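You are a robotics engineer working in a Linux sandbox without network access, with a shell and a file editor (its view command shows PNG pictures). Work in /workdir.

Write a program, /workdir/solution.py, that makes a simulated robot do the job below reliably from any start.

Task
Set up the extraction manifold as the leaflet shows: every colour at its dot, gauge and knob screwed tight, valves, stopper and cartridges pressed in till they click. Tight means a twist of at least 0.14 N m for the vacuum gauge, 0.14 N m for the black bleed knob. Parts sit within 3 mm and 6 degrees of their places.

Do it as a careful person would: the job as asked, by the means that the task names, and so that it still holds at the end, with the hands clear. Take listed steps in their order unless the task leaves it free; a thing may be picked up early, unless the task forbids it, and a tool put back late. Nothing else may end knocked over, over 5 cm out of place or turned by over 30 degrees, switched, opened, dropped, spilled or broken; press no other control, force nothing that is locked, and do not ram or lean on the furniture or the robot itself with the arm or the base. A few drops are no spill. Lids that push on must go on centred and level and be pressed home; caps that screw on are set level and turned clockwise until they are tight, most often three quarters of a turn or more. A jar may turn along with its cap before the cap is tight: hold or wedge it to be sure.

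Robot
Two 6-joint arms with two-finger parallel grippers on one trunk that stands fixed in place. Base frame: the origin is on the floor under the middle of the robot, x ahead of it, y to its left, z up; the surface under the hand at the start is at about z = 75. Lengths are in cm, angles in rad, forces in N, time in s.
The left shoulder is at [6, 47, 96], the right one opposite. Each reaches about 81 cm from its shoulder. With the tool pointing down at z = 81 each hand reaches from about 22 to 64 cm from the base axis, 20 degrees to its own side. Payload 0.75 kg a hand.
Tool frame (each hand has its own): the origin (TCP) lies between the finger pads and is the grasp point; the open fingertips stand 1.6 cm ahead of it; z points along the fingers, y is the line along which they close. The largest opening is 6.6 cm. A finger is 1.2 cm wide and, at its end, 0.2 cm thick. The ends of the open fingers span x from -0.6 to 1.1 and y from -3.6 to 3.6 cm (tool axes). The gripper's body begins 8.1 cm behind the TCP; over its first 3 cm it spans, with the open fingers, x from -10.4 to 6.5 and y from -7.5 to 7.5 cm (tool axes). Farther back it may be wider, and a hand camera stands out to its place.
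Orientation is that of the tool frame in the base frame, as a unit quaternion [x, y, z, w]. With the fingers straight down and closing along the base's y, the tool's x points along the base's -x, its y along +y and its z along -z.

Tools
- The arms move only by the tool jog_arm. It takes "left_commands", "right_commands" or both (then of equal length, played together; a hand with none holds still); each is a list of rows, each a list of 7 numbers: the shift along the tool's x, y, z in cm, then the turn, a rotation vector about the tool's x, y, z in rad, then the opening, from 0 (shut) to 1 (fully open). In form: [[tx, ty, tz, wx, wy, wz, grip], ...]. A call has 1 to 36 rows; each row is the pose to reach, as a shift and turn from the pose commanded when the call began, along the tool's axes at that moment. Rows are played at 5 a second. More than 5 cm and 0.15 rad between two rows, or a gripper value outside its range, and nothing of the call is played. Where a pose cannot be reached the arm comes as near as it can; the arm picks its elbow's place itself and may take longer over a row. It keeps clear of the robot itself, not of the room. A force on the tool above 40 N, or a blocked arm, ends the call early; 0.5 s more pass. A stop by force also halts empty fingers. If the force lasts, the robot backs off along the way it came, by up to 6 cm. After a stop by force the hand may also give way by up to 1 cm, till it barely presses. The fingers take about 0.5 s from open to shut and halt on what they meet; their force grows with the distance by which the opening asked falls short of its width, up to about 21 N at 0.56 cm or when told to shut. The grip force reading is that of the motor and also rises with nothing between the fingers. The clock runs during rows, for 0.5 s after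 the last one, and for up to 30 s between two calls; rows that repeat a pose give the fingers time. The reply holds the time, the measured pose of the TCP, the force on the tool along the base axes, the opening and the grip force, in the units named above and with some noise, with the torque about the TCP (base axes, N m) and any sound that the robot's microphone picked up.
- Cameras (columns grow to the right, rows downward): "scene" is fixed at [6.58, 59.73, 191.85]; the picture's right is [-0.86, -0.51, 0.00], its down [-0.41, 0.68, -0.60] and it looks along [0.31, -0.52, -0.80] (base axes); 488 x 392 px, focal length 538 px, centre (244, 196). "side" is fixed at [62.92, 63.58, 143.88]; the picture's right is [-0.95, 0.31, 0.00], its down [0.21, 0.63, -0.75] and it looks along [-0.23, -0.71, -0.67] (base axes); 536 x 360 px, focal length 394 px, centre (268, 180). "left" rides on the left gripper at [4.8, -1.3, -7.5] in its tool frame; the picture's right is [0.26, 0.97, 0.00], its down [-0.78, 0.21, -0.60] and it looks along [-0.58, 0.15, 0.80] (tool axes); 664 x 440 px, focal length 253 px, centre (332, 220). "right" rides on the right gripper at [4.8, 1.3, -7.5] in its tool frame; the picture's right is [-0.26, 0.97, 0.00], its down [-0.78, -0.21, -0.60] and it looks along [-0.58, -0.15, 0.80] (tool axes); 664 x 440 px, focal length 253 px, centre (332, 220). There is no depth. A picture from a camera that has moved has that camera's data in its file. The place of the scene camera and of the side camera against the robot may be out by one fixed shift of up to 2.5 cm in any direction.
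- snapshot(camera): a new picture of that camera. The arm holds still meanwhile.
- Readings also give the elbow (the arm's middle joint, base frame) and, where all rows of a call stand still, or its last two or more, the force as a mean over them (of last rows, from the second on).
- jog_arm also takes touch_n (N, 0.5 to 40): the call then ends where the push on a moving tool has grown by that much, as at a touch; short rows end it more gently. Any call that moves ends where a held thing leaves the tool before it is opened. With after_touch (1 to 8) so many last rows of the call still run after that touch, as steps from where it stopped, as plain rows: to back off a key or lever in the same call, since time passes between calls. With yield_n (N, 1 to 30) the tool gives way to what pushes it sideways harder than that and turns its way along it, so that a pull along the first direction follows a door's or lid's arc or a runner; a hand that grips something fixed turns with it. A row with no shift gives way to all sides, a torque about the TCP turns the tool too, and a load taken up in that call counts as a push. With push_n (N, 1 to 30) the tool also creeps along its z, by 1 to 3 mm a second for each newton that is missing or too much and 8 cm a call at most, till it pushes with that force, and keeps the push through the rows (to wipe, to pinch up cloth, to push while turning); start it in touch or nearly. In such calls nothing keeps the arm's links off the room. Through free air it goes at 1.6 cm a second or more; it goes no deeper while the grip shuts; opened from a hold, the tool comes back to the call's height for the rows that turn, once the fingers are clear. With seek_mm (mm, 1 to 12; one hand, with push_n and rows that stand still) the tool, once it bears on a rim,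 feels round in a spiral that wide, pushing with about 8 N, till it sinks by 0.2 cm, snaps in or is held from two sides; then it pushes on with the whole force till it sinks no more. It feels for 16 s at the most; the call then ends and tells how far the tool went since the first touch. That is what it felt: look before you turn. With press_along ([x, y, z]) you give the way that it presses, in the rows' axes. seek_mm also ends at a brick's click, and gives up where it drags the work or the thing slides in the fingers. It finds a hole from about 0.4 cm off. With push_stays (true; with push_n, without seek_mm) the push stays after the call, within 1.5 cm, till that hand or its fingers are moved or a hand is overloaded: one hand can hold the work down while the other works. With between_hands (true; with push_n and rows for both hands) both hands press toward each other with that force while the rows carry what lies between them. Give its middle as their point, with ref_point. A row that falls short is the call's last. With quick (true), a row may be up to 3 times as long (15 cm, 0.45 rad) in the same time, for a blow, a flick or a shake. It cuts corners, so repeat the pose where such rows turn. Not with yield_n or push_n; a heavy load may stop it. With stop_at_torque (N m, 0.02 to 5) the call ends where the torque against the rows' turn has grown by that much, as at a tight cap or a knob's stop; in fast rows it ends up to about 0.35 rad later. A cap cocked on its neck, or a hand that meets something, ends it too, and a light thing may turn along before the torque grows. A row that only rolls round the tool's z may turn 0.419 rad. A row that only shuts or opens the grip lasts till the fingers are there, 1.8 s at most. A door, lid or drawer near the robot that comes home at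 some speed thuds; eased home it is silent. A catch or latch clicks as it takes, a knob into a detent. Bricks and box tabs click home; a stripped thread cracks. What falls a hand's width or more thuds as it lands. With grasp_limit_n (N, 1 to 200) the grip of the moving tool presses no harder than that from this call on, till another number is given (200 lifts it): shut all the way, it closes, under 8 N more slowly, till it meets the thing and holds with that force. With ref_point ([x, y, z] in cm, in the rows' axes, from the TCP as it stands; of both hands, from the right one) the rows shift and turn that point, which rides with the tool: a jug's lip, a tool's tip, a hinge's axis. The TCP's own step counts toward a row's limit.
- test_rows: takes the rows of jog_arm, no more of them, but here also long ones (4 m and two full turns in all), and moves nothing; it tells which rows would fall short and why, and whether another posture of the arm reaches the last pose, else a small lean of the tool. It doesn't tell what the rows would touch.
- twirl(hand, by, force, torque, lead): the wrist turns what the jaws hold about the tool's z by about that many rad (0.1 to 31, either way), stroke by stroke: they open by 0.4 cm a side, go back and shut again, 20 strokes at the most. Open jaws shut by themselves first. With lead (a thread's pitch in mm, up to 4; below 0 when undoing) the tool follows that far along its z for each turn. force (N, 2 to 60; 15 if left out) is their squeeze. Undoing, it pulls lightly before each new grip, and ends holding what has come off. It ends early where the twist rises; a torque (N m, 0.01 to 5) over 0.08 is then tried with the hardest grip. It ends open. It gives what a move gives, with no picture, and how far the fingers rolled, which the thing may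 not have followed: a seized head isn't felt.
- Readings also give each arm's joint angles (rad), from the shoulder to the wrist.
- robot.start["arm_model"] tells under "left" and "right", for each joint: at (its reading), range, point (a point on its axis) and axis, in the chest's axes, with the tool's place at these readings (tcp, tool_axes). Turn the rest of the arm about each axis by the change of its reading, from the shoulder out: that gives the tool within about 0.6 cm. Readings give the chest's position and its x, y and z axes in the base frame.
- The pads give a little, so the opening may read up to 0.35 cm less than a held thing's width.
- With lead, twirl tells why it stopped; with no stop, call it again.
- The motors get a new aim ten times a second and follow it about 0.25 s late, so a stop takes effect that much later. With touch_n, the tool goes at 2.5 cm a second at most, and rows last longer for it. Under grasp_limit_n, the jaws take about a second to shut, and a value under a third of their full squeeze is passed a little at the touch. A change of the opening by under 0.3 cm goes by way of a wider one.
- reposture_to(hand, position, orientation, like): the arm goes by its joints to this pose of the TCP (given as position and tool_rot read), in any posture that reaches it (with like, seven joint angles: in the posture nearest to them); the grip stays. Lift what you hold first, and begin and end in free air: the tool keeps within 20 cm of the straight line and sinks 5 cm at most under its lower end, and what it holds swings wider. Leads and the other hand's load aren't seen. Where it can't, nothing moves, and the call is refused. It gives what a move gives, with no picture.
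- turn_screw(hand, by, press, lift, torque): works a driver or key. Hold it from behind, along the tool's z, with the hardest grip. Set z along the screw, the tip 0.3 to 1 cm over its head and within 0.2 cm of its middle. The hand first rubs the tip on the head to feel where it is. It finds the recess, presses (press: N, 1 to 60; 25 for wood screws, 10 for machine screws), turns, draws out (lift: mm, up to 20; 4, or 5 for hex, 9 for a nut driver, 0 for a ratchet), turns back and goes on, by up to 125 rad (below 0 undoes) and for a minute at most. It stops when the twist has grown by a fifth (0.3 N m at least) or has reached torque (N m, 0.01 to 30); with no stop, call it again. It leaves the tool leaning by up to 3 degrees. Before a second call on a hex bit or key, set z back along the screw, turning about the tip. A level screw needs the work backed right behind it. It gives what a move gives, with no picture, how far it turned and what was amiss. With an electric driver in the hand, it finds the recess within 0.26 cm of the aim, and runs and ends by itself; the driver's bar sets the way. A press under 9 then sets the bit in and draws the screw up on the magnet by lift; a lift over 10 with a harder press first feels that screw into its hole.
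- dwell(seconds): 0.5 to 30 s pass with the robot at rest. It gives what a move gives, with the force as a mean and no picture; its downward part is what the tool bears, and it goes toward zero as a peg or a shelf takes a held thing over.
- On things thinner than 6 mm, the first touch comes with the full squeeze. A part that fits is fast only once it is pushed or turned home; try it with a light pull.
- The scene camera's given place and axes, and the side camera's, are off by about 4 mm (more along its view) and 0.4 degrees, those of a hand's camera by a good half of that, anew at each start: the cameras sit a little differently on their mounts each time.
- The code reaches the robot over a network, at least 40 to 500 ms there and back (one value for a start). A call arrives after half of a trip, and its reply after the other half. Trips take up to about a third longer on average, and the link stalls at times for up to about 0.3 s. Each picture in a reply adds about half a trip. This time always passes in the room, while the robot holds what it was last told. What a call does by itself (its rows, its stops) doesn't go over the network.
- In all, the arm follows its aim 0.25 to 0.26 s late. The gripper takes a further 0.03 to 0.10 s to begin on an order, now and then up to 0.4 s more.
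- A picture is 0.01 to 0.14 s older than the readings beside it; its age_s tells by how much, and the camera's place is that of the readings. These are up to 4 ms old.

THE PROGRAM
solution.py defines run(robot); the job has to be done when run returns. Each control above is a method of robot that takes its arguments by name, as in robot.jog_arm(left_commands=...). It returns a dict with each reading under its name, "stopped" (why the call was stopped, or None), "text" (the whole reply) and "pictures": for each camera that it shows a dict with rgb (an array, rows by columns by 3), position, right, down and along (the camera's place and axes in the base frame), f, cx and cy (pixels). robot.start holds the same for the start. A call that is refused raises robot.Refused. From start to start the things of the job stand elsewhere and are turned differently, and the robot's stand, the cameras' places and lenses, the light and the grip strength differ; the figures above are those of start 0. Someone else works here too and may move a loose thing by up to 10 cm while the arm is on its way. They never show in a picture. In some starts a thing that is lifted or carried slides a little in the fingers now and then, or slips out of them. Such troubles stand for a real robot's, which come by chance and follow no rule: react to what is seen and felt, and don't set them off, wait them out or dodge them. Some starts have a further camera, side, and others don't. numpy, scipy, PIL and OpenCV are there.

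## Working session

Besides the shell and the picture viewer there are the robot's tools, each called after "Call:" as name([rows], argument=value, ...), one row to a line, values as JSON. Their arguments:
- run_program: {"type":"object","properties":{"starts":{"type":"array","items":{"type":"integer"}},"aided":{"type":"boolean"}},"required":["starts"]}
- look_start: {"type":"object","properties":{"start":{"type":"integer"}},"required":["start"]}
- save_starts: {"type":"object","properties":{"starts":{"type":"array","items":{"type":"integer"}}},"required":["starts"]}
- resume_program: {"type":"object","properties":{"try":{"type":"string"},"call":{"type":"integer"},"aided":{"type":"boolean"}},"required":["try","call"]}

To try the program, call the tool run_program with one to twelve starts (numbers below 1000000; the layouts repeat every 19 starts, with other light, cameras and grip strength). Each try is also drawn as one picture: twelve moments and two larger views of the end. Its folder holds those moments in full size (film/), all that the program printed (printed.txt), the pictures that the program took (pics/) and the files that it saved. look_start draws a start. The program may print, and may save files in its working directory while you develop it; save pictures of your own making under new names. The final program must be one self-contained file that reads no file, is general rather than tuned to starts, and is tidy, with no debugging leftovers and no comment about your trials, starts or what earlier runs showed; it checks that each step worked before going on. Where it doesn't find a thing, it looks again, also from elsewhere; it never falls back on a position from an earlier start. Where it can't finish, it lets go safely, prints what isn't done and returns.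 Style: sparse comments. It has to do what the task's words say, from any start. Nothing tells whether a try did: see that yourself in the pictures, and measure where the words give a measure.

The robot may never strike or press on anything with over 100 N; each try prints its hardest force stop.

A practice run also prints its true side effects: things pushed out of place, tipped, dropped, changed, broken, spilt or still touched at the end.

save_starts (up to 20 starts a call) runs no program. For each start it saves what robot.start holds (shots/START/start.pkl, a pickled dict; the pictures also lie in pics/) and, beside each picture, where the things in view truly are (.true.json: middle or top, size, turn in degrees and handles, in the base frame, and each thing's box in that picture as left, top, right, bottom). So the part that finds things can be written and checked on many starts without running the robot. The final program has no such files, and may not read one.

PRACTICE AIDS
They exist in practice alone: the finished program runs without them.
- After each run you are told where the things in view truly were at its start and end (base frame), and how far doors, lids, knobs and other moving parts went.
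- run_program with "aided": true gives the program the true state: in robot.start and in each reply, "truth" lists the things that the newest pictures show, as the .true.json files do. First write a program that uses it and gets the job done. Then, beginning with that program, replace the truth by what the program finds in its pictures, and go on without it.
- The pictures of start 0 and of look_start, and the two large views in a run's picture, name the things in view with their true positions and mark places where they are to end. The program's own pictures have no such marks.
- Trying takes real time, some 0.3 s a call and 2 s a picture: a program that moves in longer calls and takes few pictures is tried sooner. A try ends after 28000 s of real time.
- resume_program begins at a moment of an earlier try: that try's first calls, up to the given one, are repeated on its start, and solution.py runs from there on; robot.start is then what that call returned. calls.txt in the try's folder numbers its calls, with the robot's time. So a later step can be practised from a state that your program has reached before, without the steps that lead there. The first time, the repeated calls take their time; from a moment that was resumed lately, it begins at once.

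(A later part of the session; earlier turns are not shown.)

```bash
cd /workdir/dev; cat p3_models.py
```

```text
# ---------------------------------------------------------------- the things of the job

BENCH, WHITE, STEEL, SLATE = (0.72, 0.72, 0.70), (0.76, 0.75, 0.76), (0.58, 0.58, 0.6), (0.21, 0.23, 0.27)
PAINT = {"red": (0.62, 0.15, 0.14), "yellow": (0.72, 0.58, 0.16), "green": (0.17, 0.45, 0.22),
         "blue": (0.15, 0.28, 0.6), "purple": (0.4, 0.19, 0.53), "black": (0.14, 0.14, 0.14), "brass": (0.62, 0.45, 0.15)}
COLOURS = ["red", "yellow", "green", "blue", "purple"]
DOTS = dict(zip(COLOURS + ["black"], (np.arange(6) - 2.5) * 3.2))
PORTS = {"knob": -15.7, "gauge": 16.5}
# Length, width at the fingers, and how far over its lower end the pads take a part.
SIZES = {"tube": (8.8, 1.6, 7.2), "valve": (3.17, 1.62, 2.), "stopper": (2.31, 1.4, 1.9), "cartridge": (6.68, 1.58, 4.9),
         "gauge": (3.28, 4.2, 2.1), "knob": (2.39, 2.8, 1.6)}
STUD_TOP, SOCKET_TOP, RACK_TOP, FLOOR, RIM = 8.04, 3.47, 5.4, 1.05, 10.95

FINGER = [
    np.array([[x, y, 1.8] for x in (-0.2, 0.78) for y in (0.03, 0.2)]
             + [[x, y, -6] for x in (-3.1, 2.4) for y in (0.95, 3.1)]),
    np.array([[1.8 + 1.05 * np.cos(a), y, -5.05 + 1.05 * np.sin(a)] for a in np.arange(12) / 1.91 for y in (0.85, 2.75)]
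             + [[x, y, z] for x, z in ((-3.1, -6), (-3.1, -7.5), (1.4, -7.5)) for y in (0.95, 3.)])]


class Part:
    """A round part with its origin at its lower end. It rests on a thing or in a hand."""

    def __init__(self, kind, colour=None):
        self.kind, self.colour = kind, colour
        self.name = f"{colour} {kind}" if colour else kind
        self.home, self.place = None, np.eye(4)
        paint, plastic = np.array(PAINT[colour or "black"]), (0.66, 0.66, 0.66)
        self.body = {
            "tube": [drum(0, 0, (6.16, 7.95), 0.8, paint * 0.85).telling()],
            "valve": [drum(0, 0, (1.22, 2.36), 0.81, paint).telling(), drum(0, 0, (2.36, 3.17), 0.58, WHITE),
                      spot(0, 0, 3.17, 0.21, (0.3, 0.3, 0.3), 0.3)],
            "stopper": [drum(0, 0, (0.8, 2.31), 0.7, paint)],
            "cartridge": [drum(0, 0, (1.2, 3.92), 0.79, plastic), drum(0, 0, (3.92, 5.9), 0.79, paint).telling(),
                          drum(0, 0, (5.9, 6.6), 0.79, plastic), drum(0, 0, (6.6, 6.68), 1.05, (0.7, 0.7, 0.7)),
                          spot(0, 0, 6.68, 0.62, (0.35, 0.35, 0.35))],
            "gauge": [drum(0, 0, (0, 1.42), 0.7, PAINT["brass"], 0.), drum(0, 0, (1.42, 3.28), 2.1, (0.5, 0.5, 0.5)),
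                      spot(0, 0, 3.28, 1.93, (0.85, 0.85, 0.87)).telling()],
            "knob": [drum(0, 0, (0, 1.21), 0.7, PAINT["brass"], 0.), drum(0, 0, (1.21, 2.39), 1.4, paint)],
        }[kind]
        self.length, self.width, self.grasp = SIZES[kind]
        self.blocks = self.body + [drum(0, 0, (0, self.length), min(self.width / 2, 0.8), WHITE)]

    def rest(self, home, place):
        if self.home is not None:
            self.home.parts.remove(self)
        self.home, self.place = home, place
        if home is not None:
            home.parts.append(self)


class Thing:
    """Something that stands level: its solids, the surfaces by which it is searched for, and its outer size."""

    def __init__(self, name, body, probes, size, loose=False, slots=(), band=0., seat=0.):
        self.name, self.body, self.probes, self.size, self.loose = name, body, probes, size, loose
        self.slots, self.band, self.seat = slots, band, seat
        self.level, self.known, self.parts, self.blocks = 0., False, [], body

    @property
    def solids(self):
        return self.body + [s for part in self.parts for s in placed(part.body, part.place)]


def make_chamber():
    brass, z = PAINT["brass"], 6.13
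    body = [box(11.27, 4.89, (0.45, RIM), (0.78, 0.86, 0.84), 0.6, False),
            rod([PORTS["knob"], 0.86, z], [PORTS["knob"], 3., z], 0.38, brass, 0.3).telling()]
    body += [drum(a * 9.8, b * 3.6, (0, 0.32), 0.68, (0.33, 0.33, 0.33)) for a in (1, -1) for b in (1, -1)]
    body += [rod([x, -4.9, 1.85], [x, -4.88, 1.85], 0.46, np.array(PAINT[c]) * 0.6 + 0.18).telling() for c, x in DOTS.items()]
    probes = [(PORTS["knob"], 2., z, "brass", 1)]
    for x in PORTS.values():
        s = np.sign(x)
        body += [box((x - 0.86, x + 0.86), 0.86, (z - 0.97, z + 0.97), brass), drum(x, 0, (z + 0.97, STUD_TOP), 0.39, brass),
                 rod([s * 11.77, 0, z], [x - s * 0.86, 0, z], 0.49, brass), rod([s * 11.27, 0, z], [s * 11.77, 0, z], 0.8, brass, 0)]
        probes += [(x, 0, z, "brass", 3), (s * 13.2, 0, z, "brass", 2)]
    probes += [(x, y, z, "glass", 0.7) for x in (-9, -3, 3, 9) for y in (-3, 3)]
    chamber = Thing("chamber", body, probes, (11.3, 4.9, RIM), True)
    chamber.blocks = body[1:] + [box((s * 10.67, s * 11.27), 4.89, (0, RIM), WHITE) for s in (1, -1)] + \
        [box(11.27, (s * 4.29, s * 4.89), (0, RIM), WHITE) for s in (1, -1)]
    return chamber


def make_rack():
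    body = [box(10.5, 4.1, (0, 0.2), WHITE, 0.3)]
    body += [box(9.9, 1.95, z, WHITE, 0.3) for z in ((1.7, 2.1), (4.8, RACK_TOP))]
    body += [box((s * 9.9, s * 10.3), 1.95, (0.2, 8.6), WHITE, 0.3) for s in (1, -1)]
    for c, x in DOTS.items():
        body += [spot(x, -1.45, RACK_TOP, 0.45, PAINT[c]).telling(), spot(x, 0, RACK_TOP, 0.88, (0.45, 0.44, 0.44))]
    return Thing("rack", body, [(DOTS[c], -1.45, RACK_TOP, c, 1) for c in COLOURS], (10.5, 4.1, 8.6), True)


def make_lid():
    body = [box(11.6, 5.2, (0, 1.47), WHITE, 0.5), box(9.93, 1.45, (1.47, 2.67), WHITE, 0.5)]
    for c, x in DOTS.items():
        body += [spot(x, -3.2, 1.47, 0.68, PAINT[c]).telling(), drum(x, 0, (2.67, SOCKET_TOP), 0.61, STEEL),
                 spot(x, 0, SOCKET_TOP, 0.4, PAINT["black"])]
    return Thing("lid", body, [(x, -3.2, 1.47, c, 1) for c, x in DOTS.items()], (11.6, 5.2, 3.5), True)


def make_holder(name, count, half, top, band, seat, height):
    slots = (np.arange(count) - (count - 1) / 2) * 3.8
    body = [box(half, 1.6, (0.3, top), SLATE), box(half + 1.2, 1.6, (0, 0.3), SLATE)]
    probes = [(x, 0, band, "colour", 1.5) for x in slots] + [(x, 0, 0.3, "black", 1) for x in np.linspace(-half, half, 7)]
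    probes += [(s * (half + 3), 0, 0.3, "pale", 1) for s in (1, -1)]
    return Thing(name, body, probes, (half + 1.2, 1.6, height), False, slots, band, seat)


def make_stand():
    probes = [(x, y, 0.5, "black", 0.6) for x in (-5, -3.5, -2, -0.8) for y in (-1.1, 1.1)]
    probes += [(3.5 + x, y, 3.8, "pale", 1) for x, y in ((0.9, 0), (-0.9, 0), (0, 0.9), (0, -0.9))]
    probes += [(x, y, 0.5, "pale", 0.5) for x in (-5.5, -0.5, 5) for y in (-3.3, 3.3)]
    probes += [(-7.5, 0, 0.5, "pale", 2), (7.5, 0, 0.5, "pale", 2)]
    probes += [(x, y, 0.5, "black", 0.6) for x in (1, 5.3) for y in (-1.3, 1.3)]
    body = [box(6., 2., (0, 0.5), SLATE), spot(0, 0, 0.55, 0.36, STEEL).telling()]
    return Thing("stand", body, probes, (6., 2., 1.5), False, (), 0., 0.5)
```

```bash
cd /workdir/dev; cat p4_world.py p5_room.py
```

```text
# ---------------------------------------------------------------- where things are

MODEL_NOISE = np.diag(np.repeat([0.03, 0.003], 3) ** 2)
HOLD_SPREAD = np.array([0.2, 0.15, 0.15, 0.02, 0.05, 0.02])


class World:
    """One Kalman filter over the arms' errors, the bench's height and the places of the things."""

    def __init__(self, link, arms):
        self.link, self.arms = link, arms
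        self.chamber, self.rack, self.lid, self.stand = make_chamber(), make_rack(), make_lid(), make_stand()
        self.tubes = make_holder("tube holder", 5, 9.28, 3.3, 7.45, 0.4, 9.2)
        self.valves = make_holder("valve holder", 6, 11.2, 1.55, 2.7, 0.8, 4.)
        self.cartridges = make_holder("cartridge holder", 5, 9.28, 3.1, 5.3, 0.4, 7.1)
        self.things = [self.lid, self.rack, self.valves, self.cartridges, self.tubes, self.stand, self.chamber]
        self.parts = {}
        spread = np.r_[1., ERROR_SPREAD, ERROR_SPREAD, np.ones(3 * len(self.things))]
        self.x, self.P = np.r_[75., np.zeros(len(spread) - 1)], np.diag(spread ** 2)
        n = len(ERROR_SPREAD)
        self.index = {arm: 1 + k * n + np.arange(n) for k, arm in enumerate(arms)}
        self.index.update({thing: 1 + 2 * n + 3 * k + np.arange(3) for k, thing in enumerate(self.things)})
        self.last_joints = {arm: arm.joints for arm in arms}

    @property
    def bench(self):
        return self.x[0]

    def pose(self, thing, x=None):
        x = self.x if x is None else x
        a, b, yaw = x[self.index[thing]]
        return frame([a, b, x[0] + thing.level], rot_z(yaw))

    def where(self, part):
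        return self.pose(part.home) @ part.place

    def put(self, thing, T, shift=1., turn=0.1):
        i = self.index[thing]
        self.x[i] = [*T[:2, 3], heading(T[:2, 0])]
        self.P[i, :] = self.P[:, i] = 0
        self.P[i, i] = np.square([shift, shift, turn])
        thing.known = True

    def loosen(self, thing, shift, turn):
        i = self.index[thing]
        self.P[i, i] += np.square([shift, shift, turn])

    def scenery(self, *without, blocks=False):
        """All known solids in the base frame, those in the hands too."""
        items = [(arm.load, arm.pose @ arm.hold) for arm in self.arms if arm.load is not None]
        for thing in self.things:
            if thing.known and thing not in without:
                items += [(thing, self.pose(thing))] + [(part, self.where(part)) for part in thing.parts]
        return [s for item, T in items if item not in without for s in placed(item.blocks if blocks else item.body, T)]

    def snap(self, arm):
        shot = Shot(self.link.picture(arm.name))
        shot.hide_fingers(inv(arm.pose) @ arm.camera(shot.T), arm.read("opening"))
        kept = np.exp(-0.02 - np.linalg.norm((arm.joints - self.last_joints[arm]) * [1, 1, 1, 1, 1, 0.3]) / 0.4)
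        self.last_joints[arm], i = arm.joints, self.index[arm][6:12]
        self.x[i] *= kept
        self.P[i, :] *= kept
        self.P[:, i] *= kept
        self.P[i, i] += (1 - kept ** 2) * ERROR_SPREAD[6:12] ** 2
        arm.errors = self.x[self.index[arm]]
        return shot

    def slopes(self, arm, shot, thing, pivot):
        """How the thing would seem to move before the camera with each value of the state."""
        C, T = arm.camera(shot.T), self.pose(thing)
        H = np.zeros((6, len(self.x)))
        for i in [0, *self.index[arm], *self.index[thing]]:
            x = self.x.copy()
            x[i] += 1e-4
            H[:, i] = nudge(T, C @ inv(arm.camera(shot.T, x[self.index[arm]])) @ self.pose(thing, x), pivot) * 1e4
        return H

    def match(self, arm, shot, thing, widest=30):
        T = self.pose(thing)
        pivot = at(T, [0, 0, thing.size[2] / 2])
        H = self.slopes(arm, shot, thing, pivot)
        fit = Fit(shot, arm.camera(shot.T), thing.solids, T, 2 * (H @ self.P @ H.T + MODEL_NOISE), pivot,
                  self.scenery(thing), widest)
        fit.H = H
        return fit

    def absorb(self, arm, fit):
        soften = np.linalg.inv(np.eye(6) + fit.information @ (MODEL_NOISE + fit.H @ self.P @ fit.H.T))
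        gain = self.P @ fit.H.T @ soften
        self.x = self.x + gain @ fit.pull
        self.P = self.P - gain @ fit.information @ fit.H @ self.P
        self.P = (self.P + self.P.T) / 2
        for each in self.arms:
            each.errors = self.x[self.index[each]]

    def sight(self, arm, shot, thing):
        """Updates a thing from a picture, searching the whole picture where it is not in its place."""
        if thing.known:
            if thing.loose:
                self.loosen(thing, 0.1, 0.01)
            fit = self.match(arm, shot, thing)
            if fit.share > 0.55 and fit.count > 25:
                self.absorb(arm, fit)
                return True
            if not thing.loose:
                return False
        return self.search(arm, shot, thing)

    def search(self, arm, shot, thing):
        before, best = (self.x.copy(), self.P.copy(), thing.known), None
        for T in guesses(shot, arm.camera(shot.T), thing.probes, self.bench + thing.level, thing is self.chamber):
            if any(o.known and not o.loose and o is not thing and (np.abs(at(inv(self.pose(o)), T[:3, 3])[:2]) <
                                                                   np.add(o.size[:2], 1)).all() for o in self.things):
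                continue
            self.put(thing, T, 0.6, 0.04)
            if not thing.loose and not self.stock(arm, shot, thing):
                continue
            fit = self.match(arm, shot, thing, 12)
            if fit.share < 0.68 or fit.count < (40 if thing is self.stand else 65):
                continue
            marks = fit.good[np.array([s.mark for s in thing.solids])[fit.outline.owner]]
            if marks.sum() > max(8, 0.45 * len(marks)) and (best is None or fit.count * fit.share > best[0]):
                best = fit.count * fit.share, fit, T, [(p, p.place) for p in thing.parts]
        self.x, self.P, thing.known = before
        if not thing.loose:
            self.unstock(thing)
        if best is None:
            return False
        _, fit, T, parts = best
        self.put(thing, T, 3., 0.3)
        for part, place in parts:
            part.rest(thing, place)
            self.parts[part.name] = part
        self.absorb(arm, fit)
        return True

    def in_hand(self, arm, shot, loose=1.):
        """Updates how the load sits in the fingers."""
        T = arm.pose
        axes = np.kron(np.eye(2), T[:3, :3])
        spread = axes @ np.diag(np.square(HOLD_SPREAD * loose)) @ axes.T
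        fit = Fit(shot, arm.camera(shot.T), arm.load.body, T @ arm.hold, spread, T[:3, 3], self.scenery(arm.load))
        if fit.share > 0.45 and fit.count > 8:
            arm.hold = inv(T) @ fit.T
        return fit

    def locate(self, arm, shot, part, span=0., side=0.3, height=0.06):
        """Updates where a part stands, trying places up to `span` away."""
        T, C, others = self.where(part), arm.camera(shot.T), self.scenery(part)
        steps = np.linspace(-span, span, 2 * int(span) + 1)
        spread = np.diag(np.square([side, side, height, 0.1 * side, 0.1 * side, 0.001]))
        starts = [shifted(T, [x, y, 0]) for x in steps for y in steps]
        fit = max((Fit(shot, C, part.body, S, spread, at(S, [0, 0, part.grasp]), others) for S in starts),
                  key=lambda fit: fit.count * fit.share)
        if fit.share > 0.5 and fit.count > 8:
            part.place = inv(self.pose(part.home)) @ fit.T
        return fit

    def unstock(self, thing):
        for part in list(thing.parts):
            part.rest(None, part.place)

    def stock(self, arm, shot, thing):
        """Reads which part stands in each place of a holder. False unless the set is complete."""
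        self.unstock(thing)
        if thing is self.stand:
            Part("gauge").rest(thing, frame([3.5, 0, thing.seat]))
            return True
        T, C = self.match(arm, shot, thing, 10).T, arm.camera(shot.T)
        names = list(DOTS)[:len(thing.slots)]
        votes = np.zeros((len(names), len(names)))
        for k, x in enumerate(thing.slots):
            middle = at(T, [x, 0, thing.band])
            ring = [middle + 0.7 * flat(heading(C[:2, 3] - middle[:2]) + a) + [0, 0, z] for a in (-0.7, 0, 0.7) for z in (-0.3, 0, 0.3)]
            uv = shot.pixels(C, np.array(ring))
            if shot.sees(uv).mean() < 0.6:
                return False
            votes[k] = [shot.sample(uv, shot.likeness(c)).mean() * (0.3 if c == "black" else 1) for c in names]
        slots, picks = linear_sum_assignment(-votes)
        for k, c in zip(slots, picks):
            kind = thing.name.split()[0]
            part = Part("stopper") if names[c] == "black" else Part(kind, names[c])
            part.rest(thing, frame([thing.slots[k], 0, thing.seat]))
        return votes[slots, picks].min() > -0.25


def guesses(shot, C, probes, level, two_ways=False, cell=0.4):
    """Likely level poses of a thing: where most of its probes fall on surfaces of their kind."""
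    xs, ys = np.arange(4, 92, cell), np.arange(-72, 60, cell)
    grid = np.stack(np.meshgrid(xs, ys, indexing="ij"), -1).reshape(-1, 2)
    maps = {}
    for _, _, z, kind, _ in probes:
        if (z, kind) not in maps:
            points = np.c_[grid, np.full(len(grid), level + z)]
            uv, to = shot.pixels(C, points), points - C[:3, 3]
            seen = shot.sees(uv) & (to @ C[:3, 2] > 3) & (np.linalg.norm(to, axis=1) < -2.2 * to[:, 2])
            image = (shot.sample(uv, shot.likeness(kind)) * seen - ~seen * 0.2).astype(np.float32).reshape(len(xs), len(ys))
            maps[z, kind] = cv2.GaussianBlur(cv2.dilate(image, np.ones((3, 3))), (0, 0), 0.8)
    edge = int(18 / cell)
    nx, ny = len(xs) - 2 * edge, len(ys) - 2 * edge
    turns = np.radians(np.arange(0, 360, 3))
    score = np.zeros((len(turns), nx, ny), np.float32)
    for k, turn in enumerate(turns):
        for x, y, z, kind, weight in probes:
            i, j = np.round(rot_z(turn)[:2, :2] @ [x, y] / cell).astype(int) + edge
            score[k] += weight * maps[z, kind][i:i + nx, j:j + ny]
    out, least = [], 0.2 * sum(p[4] for p in probes)
    while len(out) < 6 and score.max() > least:
        least = max(least, 0.6 * score.max())
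        k, i, j = np.unravel_index(score.argmax(), score.shape)
        out.append(frame([xs[i + edge], ys[j + edge], level], rot_z(turns[k])))
        score[np.arange(k - 5, k + 6) % len(turns), max(i - 5, 0):i + 6, max(j - 5, 0):j + 6] = -np.inf
    if two_ways and out:
        out.append(out[0] @ frame([0.8, 0, 0], rot_z(np.pi)))
    return out


# ---------------------------------------------------------------- room to move

PLATFORM, BACK, WRIST_REACH = 17.5, 72.5, 58.4


def shell(solids):
    """Points spread through the solids' boxes."""
    grids = [np.meshgrid(*[np.linspace(-h, h, int(h / 1.1) + 2) for h in s.half]) for s in solids]
    return np.vstack([at(s.T, np.stack(g, -1).reshape(-1, 3)) for s, g in zip(solids, grids)])


def hand_points(opening):
    """Points on the outside of the fingers and the underside of the gripper, in the tool frame."""
    points = [[x, y, -8.1] for x in np.linspace(-10.4, 6.5, 7) for y in np.linspace(-7.5, 7.5, 6)]
    for t in (0, 0.15, 0.3, 0.5, 0.75, 1):
        points += [[x, side * (opening / 2 + y), 1.7 - 7.7 * t] for side in (1, -1) for y in (0.9 * t, 0.2 + 2.9 * t)
                   for x in np.linspace(-0.2 - 2.9 * t, 0.8 + 1.6 * t, 3)]
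    return np.array(points)


class Ground:
    """A map of how high things stand, each grown sideways by a margin."""
    CELL, CORNER = 0.2, np.array([0., -70.])

    def __init__(self, world, margin, *without):
        self.top = np.full((450, 700), world.bench, np.float32)
        self.top[:int(PLATFORM / self.CELL)] += 8.5
        self.top[int(BACK / self.CELL):] += 6
        ring = np.array([flat(a)[:2] for a in np.arange(12) * np.pi / 6])
        blocks = []
        for s in world.scenery(*without, *(arm.load for arm in world.arms), blocks=True):
            outline = ring if s.round else np.array([[1, 1], [1, -1], [-1, -1], [-1, 1]])
            blocks.append(at(s.T, np.array([[*p, z] for p in outline for z in (1, -1)]) * s.half))
        for points in sorted(blocks, key=lambda p: p[:, 2].max()):
            cells = ((points[:, None, :2] + margin * ring).reshape(-1, 2) - self.CORNER) / self.CELL
            hull = cv2.convexHull(np.round(cells[:, ::-1] * 16).astype(np.int32))
            cv2.fillConvexPoly(self.top, hull, float(points[:, 2].max()), shift=4)

    def depth(self, points):
        """How far each point lies under the top of what stands there."""
        cells = np.round((points[..., :2] - self.CORNER) / self.CELL).astype(int)
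        return self.top[np.clip(cells[..., 0], 0, 449), np.clip(cells[..., 1], 0, 699)] - points[..., 2]


def carried(states, points, level):
    """Points of a level thing at each of the states (x, y, yaw)."""
    c, s = np.cos(states[..., 2:]), np.sin(states[..., 2:])
    x, y, z = np.asarray(points, float).T
    return np.stack([states[..., :1] + c * x - s * y, states[..., 1:2] + s * x + c * y, level + z + 0 * c], -1)


class Grip:
    """A way to take hold of a thing. `motion` is free, slide, or the point about which it then swings."""

    def __init__(self, arm, point, facing, lean, width, opening, motion="free"):
        self.arm, self.facing, self.lean, self.motion = arm, facing, lean, motion
        self.T, self.width, self.opening = pinch(np.array(point, float), facing, lean), width, opening
        self.points = at(self.T, hand_points(opening))

    def strain(self, states, level):
        """By how many cm the arm falls short at each state, and how awkward it is there."""
        wrist = carried(states, [at(self.T, [0, 0, -HAND])], level)[..., 0, :] - self.arm.shoulder
        roll = np.abs(wrap(states[..., 2] + self.facing - np.arctan2(wrist[..., 1], wrist[..., 0])))
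        far = np.linalg.norm(wrist, axis=-1)
        short = np.maximum(far - WRIST_REACH, 0) + np.maximum(24 - far, 0) + 10 * np.maximum(roll - (1.1 if self.lean else 2.7), 0)
        return short, roll + 6 * self.lean + np.maximum(far - WRIST_REACH + 2, 0)

    def ways(self, state, wish, rng, n=48):
        """Ways along which the thing might be dragged, as states."""
        t = np.linspace(0, 1, 13)[:, None]
        if self.motion not in ("free", "slide"):
            square = wrap(2 * (wish[2] - state[2])) / 2
            turn = np.r_[square, square - np.sign(square) * np.pi, rng.uniform(-1.3, 1.3, 10)][:, None, None] * t
            pivot = carried(state, [self.motion], 0)[0]
            around = np.concatenate([np.broadcast_to(pivot[:2], (*turn.shape[:2], 2)), state[2] + turn], -1)
            return np.concatenate([carried(around, [np.negative(self.motion)], 0)[..., 0, :2], state[2] + turn], -1)
        step = np.c_[rng.normal(0, 1, (n, 2)) * rng.uniform(2, 14, (n, 1)), rng.normal(0, 0.3, n) * (rng.random(n) < 0.6)]
        step[:6] = np.outer(rng.uniform(-14, 14, 6), flat(state[2]))
        step[6:24, :2] = (wish[:2] - state[:2]) * rng.uniform(0.1, 1, (18, 1)) + 0.3 * step[6:24, :2]
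        step[6, :2] = wish[:2] - state[:2]
        return state + step[:, None] * [1, 1, self.motion == "free"] * t


def plan_drag(world, thing, grips, wish, shortfall, seed):
    """The first grip of a cheap series of drags that brings the shortfall to nought, and its way."""
    hard, soft = Ground(world, 0.15, thing), Ground(world, 1.6, thing)
    body = shell(thing.blocks)
    body = body[np.argsort(body[:, 2], kind="stable")] + [0, 0, 0.2]
    body = body[np.unique(np.round(body[:, :2] / 1.2), axis=0, return_index=True)[1]]
    rng, level = np.random.default_rng(seed), world.bench + thing.level

    def rubbing(states, points):
        points = carried(states, points, level)
        return 10 * np.sqrt((hard.depth(points) > 0).sum(-1)) + np.sqrt((soft.depth(points) > 0).sum(-1))

    def effort(grip, states):
        short, awkward = grip.strain(states, level)
        return np.where(short > 0, 1e3, awkward + rubbing(states, grip.points))

    beam, best = [(0., 0., world.x[world.index[thing]], [])], None
    for _ in range(5):
        grown = []
        for _, cost, state, legs in beam:
            last = legs[-1][0] if legs else None
            usable = [g for g in grips if g.strain(state, level)[0] == 0]
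            for grip in sorted(usable, key=lambda g: effort(g, state) - 100 * (g is last))[:3 if legs and len(usable) > 30 else 12]:
                ways = grip.ways(state, wish, rng)
                step, rub = np.abs(ways[:, -1] - state), rubbing(ways, body)
                length = np.hypot(step[:, 0], step[:, 1]) + 10 * step[:, 2]
                costs = cost + (2 if grip is last else 12) + effort(grip, ways).max(1) * (0.5 if grip is last else 1) + \
                    length * (0.15 + 0.1 * rub.mean(1)) + np.maximum(rub.max(1) - rub[:, 0], 0) + rub[:, -1]
                if grip.motion == "slide":
                    arm_of_pull = np.sin(np.arctan2(*(ways[:, -1] - state)[:, 1::-1].T) - state[2] - heading(grip.T[:2, 3]))
                    costs += np.minimum(length, 5) * np.maximum(np.abs(arm_of_pull) * np.hypot(*grip.T[:2, 3]) - 1.8, 0)
                short = shortfall(ways[:, -1])
                ranks = costs + 2.5 * short + 10 * (short > 0)
                for k in np.argsort(ranks)[:4]:
                    node = (ranks[k], costs[k], ways[k, -1], legs + [(grip, ways[k])])
                    if short[k] > 0:
                        grown.append(node)
                    elif best is None or node[0] < best[0]:
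                        best = node
        spots = {}
        for node in sorted(grown, key=lambda node: node[0]):
            if node[1] < (best[0] - 5 if best else 500):
                spots.setdefault(tuple(np.round(node[2] / [4, 4, 0.4])), node)
        beam = list(spots.values())[:24]
    if best is None or best[0] > 500:
        raise Trouble(f"there is no way to drag the {thing.name}")
    grip, way = best[3][0][0], []
    plan_drag.best = best  #D
    for other, states in best[3]:
        if other is not grip:
            break
        way += list(states[1:])
    return grip, way
```

```bash
cd /workdir/dev; cat p6_job.py
```

```text
# ---------------------------------------------------------------- the job

SCREW_PLACE, FILL_PLACE = np.array([26.5, 12., np.pi / 2]), np.array([26.5, -2.5, np.pi / 2])
VIEWS = {"left": [(52, 17, 0.4), (55, 20, -1.4), (62, 4, -0.5), (40, -8, -1.)],
         "right": [(57, -38, -0.6), (57, -40, 1.4), (58, -18, 0.6), (40, -12, 1.)]}


def view(target, facing, distance, tilt=0.55):
    """The tool pose from which the hand camera has the target in the free part of its picture."""
    T = tool([0, 0, 0], facing, tilt - 0.33)
    return shifted(T, target - distance * (np.sin(tilt) * flat(facing) - np.cos(tilt) * UP) - at(T, [4.8, 0, -7.5]))


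def upright(T, hold, tip):
    """The tool pose near T in which a held part stands upright with its lower end at `tip`."""
    axis = np.cross(T[:3, :3] @ hold[:3, 2], UP)
    R = spin(axis / np.sinc(np.arcsin(np.linalg.norm(axis)) / np.pi)) @ T[:3, :3]
    return frame(tip - R @ hold[:3, 3], R)


def holding(part, P, facing, lean):
    """The tool pose that has a part standing at P between its pads."""
    return pinch(at(P, [0, 0, part.grasp]), facing, lean, 0.05 if part.kind in PORTS else 0.27)


class Hands:
    """Looking, travelling, gripping and dragging."""

    def __init__(self, robot):
        self.link = Link(robot)
        self.left, self.right = self.arms = [Arm(self.link, name) for name in ("left", "right")]
        self.world = World(self.link, self.arms)
        self.drags = 0

    def rest_pose(self, arm):
        side = np.sign(arm.shoulder[1])
        return tool([30, 42 * side, 104], -0.2 * side)

    def use(self, arm):
        for other in self.arms:
            if other is not arm and np.linalg.norm(other.pose[:3, 3] - self.rest_pose(other)[:3, 3]) > 4:
                self.travel(other, self.rest_pose(other))

    def within_reach(self, arm, T):
        for _ in range(30):
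            if arm.solve(T, 0., 0.5) is not None:
                return T
            T = shifted(T, -0.7 * flat(arm.bearing(at(T, [0, 0, -HAND]))))
        raise Trouble(f"the {arm.name} arm cannot get near {np.round(T[:3, 3], 1)}")

    def outline(self, arm):
        points = hand_points(min(arm.read("opening"), FULL_OPEN))
        return points if arm.load is None else np.vstack([points, at(arm.hold, shell(arm.load.blocks))])

    def clear(self, arm, T):
        """T, or a pose near it that is within reach and over all that stands there."""
        ground = Ground(self.world, 1.2)
        for _ in range(2):
            T = self.within_reach(arm, shifted(T, max(ground.depth(at(T, self.outline(arm))).max() + 1.5, 0) * UP))
        return T

    def travel(self, arm, T, step=4.):
        """Rises, crosses over all that stands in the way, and sinks to T."""
        start, end = arm.joints, arm.solve(T)
        if end is None:
            raise Trouble(f"the {arm.name} arm cannot reach {np.round(T[:3, 3], 1)}")
        ground, points = Ground(self.world, 1.2), self.outline(arm)
        n = int(np.abs((end - start) * [55, 35, 35, 20, 20, 12]).max() / 2) + 2
        poses = [arm.skew(q) @ arm.forward(q) for q in np.linspace(start, end, n)]
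        for _ in range(2):
            need = np.array([P[2, 3] + max(ground.depth(at(P, points)).max() + 1.5, 0) for P in poses])
            need = np.max([need, np.r_[need[1:], 0], np.r_[0, need[:-1]]], 0)
            need = np.minimum(np.maximum.accumulate(need), np.maximum.accumulate(need[::-1])[::-1])
            poses = [self.within_reach(arm, shifted(P, (z - P[2, 3]) * UP)) for P, z in zip(poses, need)]
        poses = poses[:-1:2] + poses[-1:]
        ends = [self.within_reach(arm, shifted(P, t * (Q[2, 3] - P[2, 3]) * UP))
                for P, Q in ((arm.pose, poses[0]), (T, poses[-1])) for t in (0.5, 0.75)]
        route = ends[:2] * int(poses[0][2, 3] - arm.pose[2, 3] > 6) + poses + ends[:1:-1] * int(poses[-1][2, 3] - T[2, 3] > 6)
        self.go(arm, *route, T, step=step)

    def go(self, arm, *poses, step=3.):
        stopped = arm.move(*poses, step=step)
        if stopped:
            raise Trouble(f"the {arm.name} arm was stopped: {stopped}")

    def look(self, arm, *things):
        """Takes a picture and updates the things from it. Returns those that it showed."""
        self.shot = self.world.snap(arm)
        seen = [thing for thing in things if self.world.sight(arm, self.shot, thing)]
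        note('look', arm.name, [t.name[:3] + ('+' if t in seen else '-') for t in things], *[self.world.x[self.world.index[t]] for t in seen[:2]])  #D
        return seen

    def look_at(self, arm, target, facing, distance, *things):
        self.use(arm)
        self.travel(arm, self.clear(arm, view(np.array(target, float), facing, distance)), 4.5)
        return self.look(arm, *things)

    def nearer_arm(self, point):
        return min(self.arms, key=lambda arm: np.linalg.norm(arm.shoulder[:2] - point[:2]))

    def find(self, thing):
        """Looks for a thing where it was, then from all round."""
        world = self.world
        if thing.known:
            p = at(world.pose(thing), [0, 0, 3])
            arm = self.nearer_arm(p)
            for turn, distance in ((0, 34), (0.6, 40)):
                if self.look_at(arm, p, arm.bearing(p) + turn, distance, thing):
                    return
        for x, y in [(x, y) for y in (-15, -35, 8, 28) for x in (38, 58)]:
            arm = self.nearer_arm(np.array([x, y]))
            if self.look_at(arm, [x, y, world.bench + 2], arm.bearing([x, y]) * 0.6, 38, thing):
                return
        raise Trouble(f"the {thing.name} is not to be seen")

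    def survey(self):
        world = self.world
        for arm in self.arms:
            arm.reposture(self.rest_pose(arm))
        for arm in self.arms:
            for x, y, facing in VIEWS[arm.name]:
                self.look_at(arm, [x, y, world.bench + 2], facing, 38, *world.things)
        for thing in world.things:
            if not thing.known:
                self.find(thing)
        for arm, holder in ((self.right, world.valves), (self.left, world.tubes)):
            self.use(arm)
            p = at(world.pose(holder), [0, 0, 24]) - [8, 0, 0]
            for turn in (-2., -0.7, 0.7, 2.):
                self.travel(arm, self.within_reach(arm, tool(p, arm.bearing(p) + turn)))
                self.look(arm, *(thing for thing in world.things if not thing.loose))
            note('mount', arm.errors[21:24], np.sqrt(np.diag(world.P))[world.index[arm][21:24]])  #D

    def close_in(self, arm, thing, aim, heights, part=None):
        """Comes down on the pose that `aim` gives, looking at the thing from each height."""
        before = aim()
        for k, height in enumerate(heights):
            T = shifted(aim(), height * UP)
            if k:
                self.go(arm, T)
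            else:
                self.travel(arm, self.within_reach(arm, T))
            if not self.look(arm, thing) and not k:
                self.find(thing)
                raise Trouble(f"the {thing.name} was not where expected")
            if part is not None:
                fit = self.world.locate(arm, self.shot, part)
                note('locate', part.name, round(fit.share, 2), round(fit.count), part.place[:3, 3], part.place[:2, 2])  #D
            if np.linalg.norm(aim()[:3, 3] - before[:3, 3]) > 2.5:
                raise Trouble(f"the {thing.name} has moved")
        self.go(arm, aim(), step=1.5)
        note('at', (arm.pose[:3, 3] - aim()[:3, 3]))  #D

    def close(self, arm, width):
        opening = arm.jaws(0)
        note('close', width, opening, arm.read('grip_force'))  #D
        if not width - 0.55 < opening < width + 0.3:
            raise Trouble(f"the {arm.name} fingers closed to {opening} cm instead of {width}")

    def take_hold(self, thing, grip):
        arm = grip.arm
        self.use(arm)
        arm.jaws(grip.opening)
        self.close_in(arm, thing, lambda: self.world.pose(thing) @ grip.T, (9, 3.5))
        try:
            self.close(arm, grip.width)
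        except Trouble:
            arm.jaws(grip.opening)
            raise

    def drag(self, thing, grips, wish, shortfall, enough):
        world = self.world
        for _ in range(8):
            if shortfall(world.x[world.index[thing]]) <= enough:
                return
            self.drags += 1
            grip, way = plan_drag(world, thing, grips, wish, shortfall, self.drags)
            note('drag', thing.name, grip.arm.name, grip.T[:3, 3], grip.facing, grip.lean, grip.motion, way[0], way[-1], plan_drag.best[0], len(plan_drag.best[3]))  #D
            arm, first = grip.arm, world.pose(thing)
            self.take_hold(thing, grip)
            error = world.pose(thing)[:3, 3] - first[:3, 3]
            poses = [frame([x, y, world.bench + 0.1] + error * (1 - k / len(way)), rot_z(yaw)) for k, (x, y, yaw) in enumerate(way)]
            try:
                self.go(arm, *[T @ grip.T for T in poses], step=1.2)
            finally:
                arm.relax()
                note('dragged', arm.pose[:3, 3] - (poses[-1] @ grip.T)[:3, 3], arm.read('opening'))  #D
                world.put(thing, arm.pose @ inv(grip.T), 0.7, 0.06)
                arm.jaws(grip.opening)
            self.travel(arm, self.within_reach(arm, shifted(arm.pose, 9 * UP)))
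            if not self.look(arm, thing):
                self.find(thing)
        raise Trouble(f"the {thing.name} does not follow the hand")

    def best_hold(self, arm, part, P, lean, rise, ground):
        """The cost and facing of the best way to hold a part that stands at P."""
        points, out = hand_points(part.width + 0.9), []
        for facing in arm.bearing(P[:3, 3]) + np.linspace(-1.5, 1.5, 31):
            T = holding(part, P, facing, lean)
            wrist = at(T, [0, 0, -HAND]) - arm.shoulder
            far, roll = np.linalg.norm(wrist + rise * UP), abs(wrap(facing - heading(wrist)))
            touching = [np.sqrt((g.depth(at(T, points)) > -0.1).sum()) for g in ground]
            out.append((1e3 * (far > WRIST_REACH or (lean > 0 and roll > 1.2)) + roll + 10 * touching[0] + touching[1], facing))
        return min(out)

    def pick(self, arm, part, goal, rise):
        """Takes a part from where it stands. Returns a tool pose that would hold it at the goal."""
        world = self.world
        self.use(arm)
        ground, options = [Ground(world, margin, part) for margin in (0.2, 0.7)], []
        for lean in np.arange(0, 0.75, 0.07):
            (a, here), (b, there) = (self.best_hold(arm, part, P, lean, r, ground) for P, r in zip((world.where(part), goal), rise))
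            options.append((a + b + 8 * lean, lean, here, there))
        cost, lean, here, there = min(options)
        note('pick', part.name, round(cost, 1), lean, round(here, 2), round(there, 2))  #D
        if cost > 1e3:
            raise Trouble(f"the {part.name} is out of reach")
        arm.jaws(part.width + 1.3)
        self.close_in(arm, part.home, lambda: holding(part, world.where(part), here, lean), (10, 3.2), part)
        self.close(arm, part.width)
        self.lift(arm, part, world.where(part), rise[0])
        part.rest(None, part.place)
        return holding(part, goal, there, lean)

    def lift(self, arm, load, P, rise):
        arm.load, arm.hold = load, inv(arm.pose) @ P
        before = arm.hold  #D
        self.go(arm, self.within_reach(arm, shifted(arm.pose, rise * UP)), step=1.5)
        self.look(arm)
        fit = self.world.in_hand(arm, self.shot)
        note('hold', round(fit.share, 2), round(fit.count), nudge(before, arm.hold, np.zeros(3)), arm.read('opening'))  #D

    def bring(self, arm, thing, aim, heights, tolerance=0.1):
        """Carries the load over its place and lowers it, looking from each height. `aim` gives the tool's pose for a height."""
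        world = self.world

        def miss():
            tips = [[0, 0, 0]] if isinstance(arm.load, Part) else [[x, 0, 0] for x in (-10, 10)]
            off = at(arm.pose @ arm.hold, tips) - at(aim(0) @ arm.hold, tips)
            note('miss', *off)  #D
            return np.abs(off[:, :2]).max()

        self.travel(arm, self.within_reach(arm, aim(heights[0])))
        for height in heights[1:]:
            self.look(arm, thing)
            fit = world.in_hand(arm, self.shot, 0.5)
            note('bring', round(fit.share, 2), round(fit.count), fit.x if fit.count else None)  #D
            self.go(arm, self.within_reach(arm, aim(height)), step=1.)
        for _ in range(3):
            if miss() < tolerance:
                break
            self.go(arm, aim(heights[-1] + 0.7), aim(heights[-1]), step=0.4)

    def let_go(self, arm, width):
        arm.relax()
        arm.jaws(width, grasp_limit_n=200)
        arm.load = None

    def rise(self, arm, height):
        self.go(arm, self.within_reach(arm, shifted(arm.pose, height * UP)), step=1.5)


class Job(Hands):
    def move_chamber(self, wish):
        chamber, grips, z = self.world.chamber, [], RIM - 1.3
        for arm, side, flip in itertools.product(self.arms, (1, -1), (0, np.pi)):
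            grips += [Grip(arm, [x, side * 4.59, z], flip, 0, 0.6, 3., "slide") for x in (-6, 0, 6)]
            grips += [Grip(arm, [side * 10.97, 0, z], flip + np.pi / 2, 0, 0.6, 3., motion) for motion in ("slide", (-side * 9.8, 0, 0))]

        def shortfall(states):
            off = states - wish
            return np.maximum(np.hypot(off[..., 0], off[..., 1]) - 0.3, 0) + 15 * np.maximum(np.abs(wrap(2 * off[..., 2])) - 0.3, 0)

        self.drag(chamber, grips, wish, shortfall, 1.8)

    def find_knob(self):
        world, arm = self.world, self.left
        knob = world.parts["knob"] = Part("knob")
        knob.rest(world.stand, frame([-3.5, 0, world.stand.seat]))
        for turn in (0.9, -0.9):
            p = at(world.where(knob), [0, 0, 2])
            self.look_at(arm, p, arm.bearing(p) + turn, 22, world.stand)
            fit = world.locate(arm, self.shot, knob, 2.)
            note('knob', round(fit.share, 2), round(fit.count), knob.place[:3, 3], knob.place[:2, 2])  #D

    def part_aim(self, arm, thing, place, T):
        return lambda height: upright(T, arm.hold, at(self.world.pose(thing), place) + height * UP)

    def screw(self, name):
        world, arm, chamber = self.world, self.left, self.world.chamber
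        part, stud = world.parts[name], np.array([PORTS[name], 0, STUD_TOP])
        T = self.pick(arm, part, world.pose(chamber) @ frame(stud), (1.8, 1.))
        T = frame(T[:3, 3], rot_z(arm.bearing(T[:3, 3]) + 1.1 - heading(-T[:2, 0])) @ T[:3, :3])
        aim = self.part_aim(arm, chamber, stud, T)
        self.bring(arm, chamber, aim, (6, 1.5, 0.3))
        pivot = at(world.pose(chamber), stud)
        arm.press(aim(-0.25), 3, [nudged(aim(-0.25), np.r_[0, 0, 0, 0, 0, -a], pivot) for a in np.arange(1, 22) * 0.11])
        note('started', at(inv(world.pose(chamber)) @ arm.pose @ arm.hold, [0, 0, 0]) - stud)  #D
        part.rest(chamber, frame(stud - 0.25 * UP))
        for _ in range(12):
            self.let_go(arm, part.width + 1.1)
            arm.roll(-2.6)
            self.look(arm, chamber)
            fit = world.locate(arm, self.shot, part, 0, 0.05, 0.3)
            p = at(world.where(part), [0, 0, part.grasp + 0.05])
            T = pinch(p, arm.bearing(p) + 2.6, 0, 0)
            note('stroke', round(fit.share, 2), part.place[:3, 3] - stud, nudge(T, arm.pose, p))  #D
            if np.abs(nudge(T, arm.pose, p) * [1, 1, 0.6, 5, 5, 0]).max() > 0.15:
                self.go(arm, shifted(T, 0.6 * UP), T, step=0.5)
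            arm.jaws(0, grasp_limit_n=10)
            if arm.roll(2.6, 0.25, stop_at_torque=0.1):
                break
        arm.jaws(0, grasp_limit_n=200)
        for _ in range(8):
            before = arm.joints[5]
            arm.roll(before + 0.036)
            note('tighten', arm.joints[5] - before, arm.command[5] - arm.joints[5], arm.read('ft_torque'))  #D
            if arm.command[5] - arm.joints[5] > 0.029:
                break
        self.let_go(arm, part.width + 1.1)
        self.rise(arm, 5)
        self.look(arm, chamber)
        fit = world.locate(arm, self.shot, part, 0, 0.05, 0.3)
        note('screwed', round(fit.share, 2), part.place[:3, 3] - stud)  #D

    def fetch(self, thing, drags, lifts):
        """Drags the rack or the lid until a hand can lift it and set it on the chamber, and lifts it."""
        world = self.world
        lifts = [g for g in lifts if g.strain(world.x[world.index[world.chamber]], world.bench + RIM + 1)[0] == 0]

        def shortfalls(states):
            ground = Ground(world, 1., thing)
            return np.array([g.strain(states, world.bench + 7)[0] +
                             np.sqrt((ground.depth(carried(states, g.points, world.bench - 0.1)) > 0).sum(-1)) for g in lifts])

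        wish = world.x[world.index[world.chamber]] + [17, 0, 0]
        self.drag(thing, drags, wish, lambda states: shortfalls(states).min(0), 0.8)
        state, goal = world.x[world.index[thing]], world.x[world.index[world.chamber]]
        awkward = [g.strain(state, world.bench)[1] + 2 * g.strain(goal, world.bench + RIM)[1] for g in lifts]
        grip = lifts[np.argmin(10 * shortfalls(state) + awkward)]
        note('lift', thing.name, grip.arm.name, grip.facing, shortfalls(state), np.array(awkward))  #D
        p = at(world.pose(world.chamber), [0, 0, 6])
        self.look_at(grip.arm, p, grip.arm.bearing(p), 28, world.chamber)
        self.take_hold(thing, grip)
        thing.known = False
        self.lift(grip.arm, thing, world.pose(thing), 2.5)
        return grip.arm

    def thing_aim(self, arm, level):
        return lambda height: self.world.pose(self.world.chamber) @ frame((level + height) * UP) @ inv(arm.hold)

    def set_rack(self):
        world, rack = self.world, self.world.rack
        drags = [Grip(arm, [end * 10.1, 0, 7.3], side * np.pi / 2, lean, 0.4, 2.4)
                 for arm, end, side, lean in itertools.product(self.arms, (1, -1), (1, -1), (0, 0.3, 0.55))]
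        lifts = [Grip(arm, [0, 0, RACK_TOP + 0.2], facing, 0, 3.9, 5.4) for arm in self.arms for facing in (0, np.pi)]
        arm = self.fetch(rack, drags, lifts)
        checkpoint(self, 'rack held')  #D
        aim = self.thing_aim(arm, RIM)
        self.bring(arm, world.chamber, aim, (2.5, 1.2, 0.4))
        self.go(arm, aim(-1.2), step=0.4)
        self.look(arm, world.chamber)
        fit = world.in_hand(arm, self.shot)
        note('entered', round(fit.share, 2), nudge(aim(-1.2) @ arm.hold, arm.pose @ arm.hold, (arm.pose @ arm.hold)[:3, 3]), fit.x)  #D
        self.go(arm, aim(FLOOR - RIM + 0.2), step=1.)
        note('down', nudge(aim(FLOOR - RIM) @ arm.hold, arm.pose @ arm.hold, (arm.pose @ arm.hold)[:3, 3]), arm.read('opening'))  #D
        self.let_go(arm, 4.3)
        note('open', arm.read('opening'))  #D
        rack.level = FLOOR
        world.put(rack, world.pose(world.chamber), 0.2, 0.02)
        self.rise(arm, 8)
        self.look(arm, rack, world.chamber)
```

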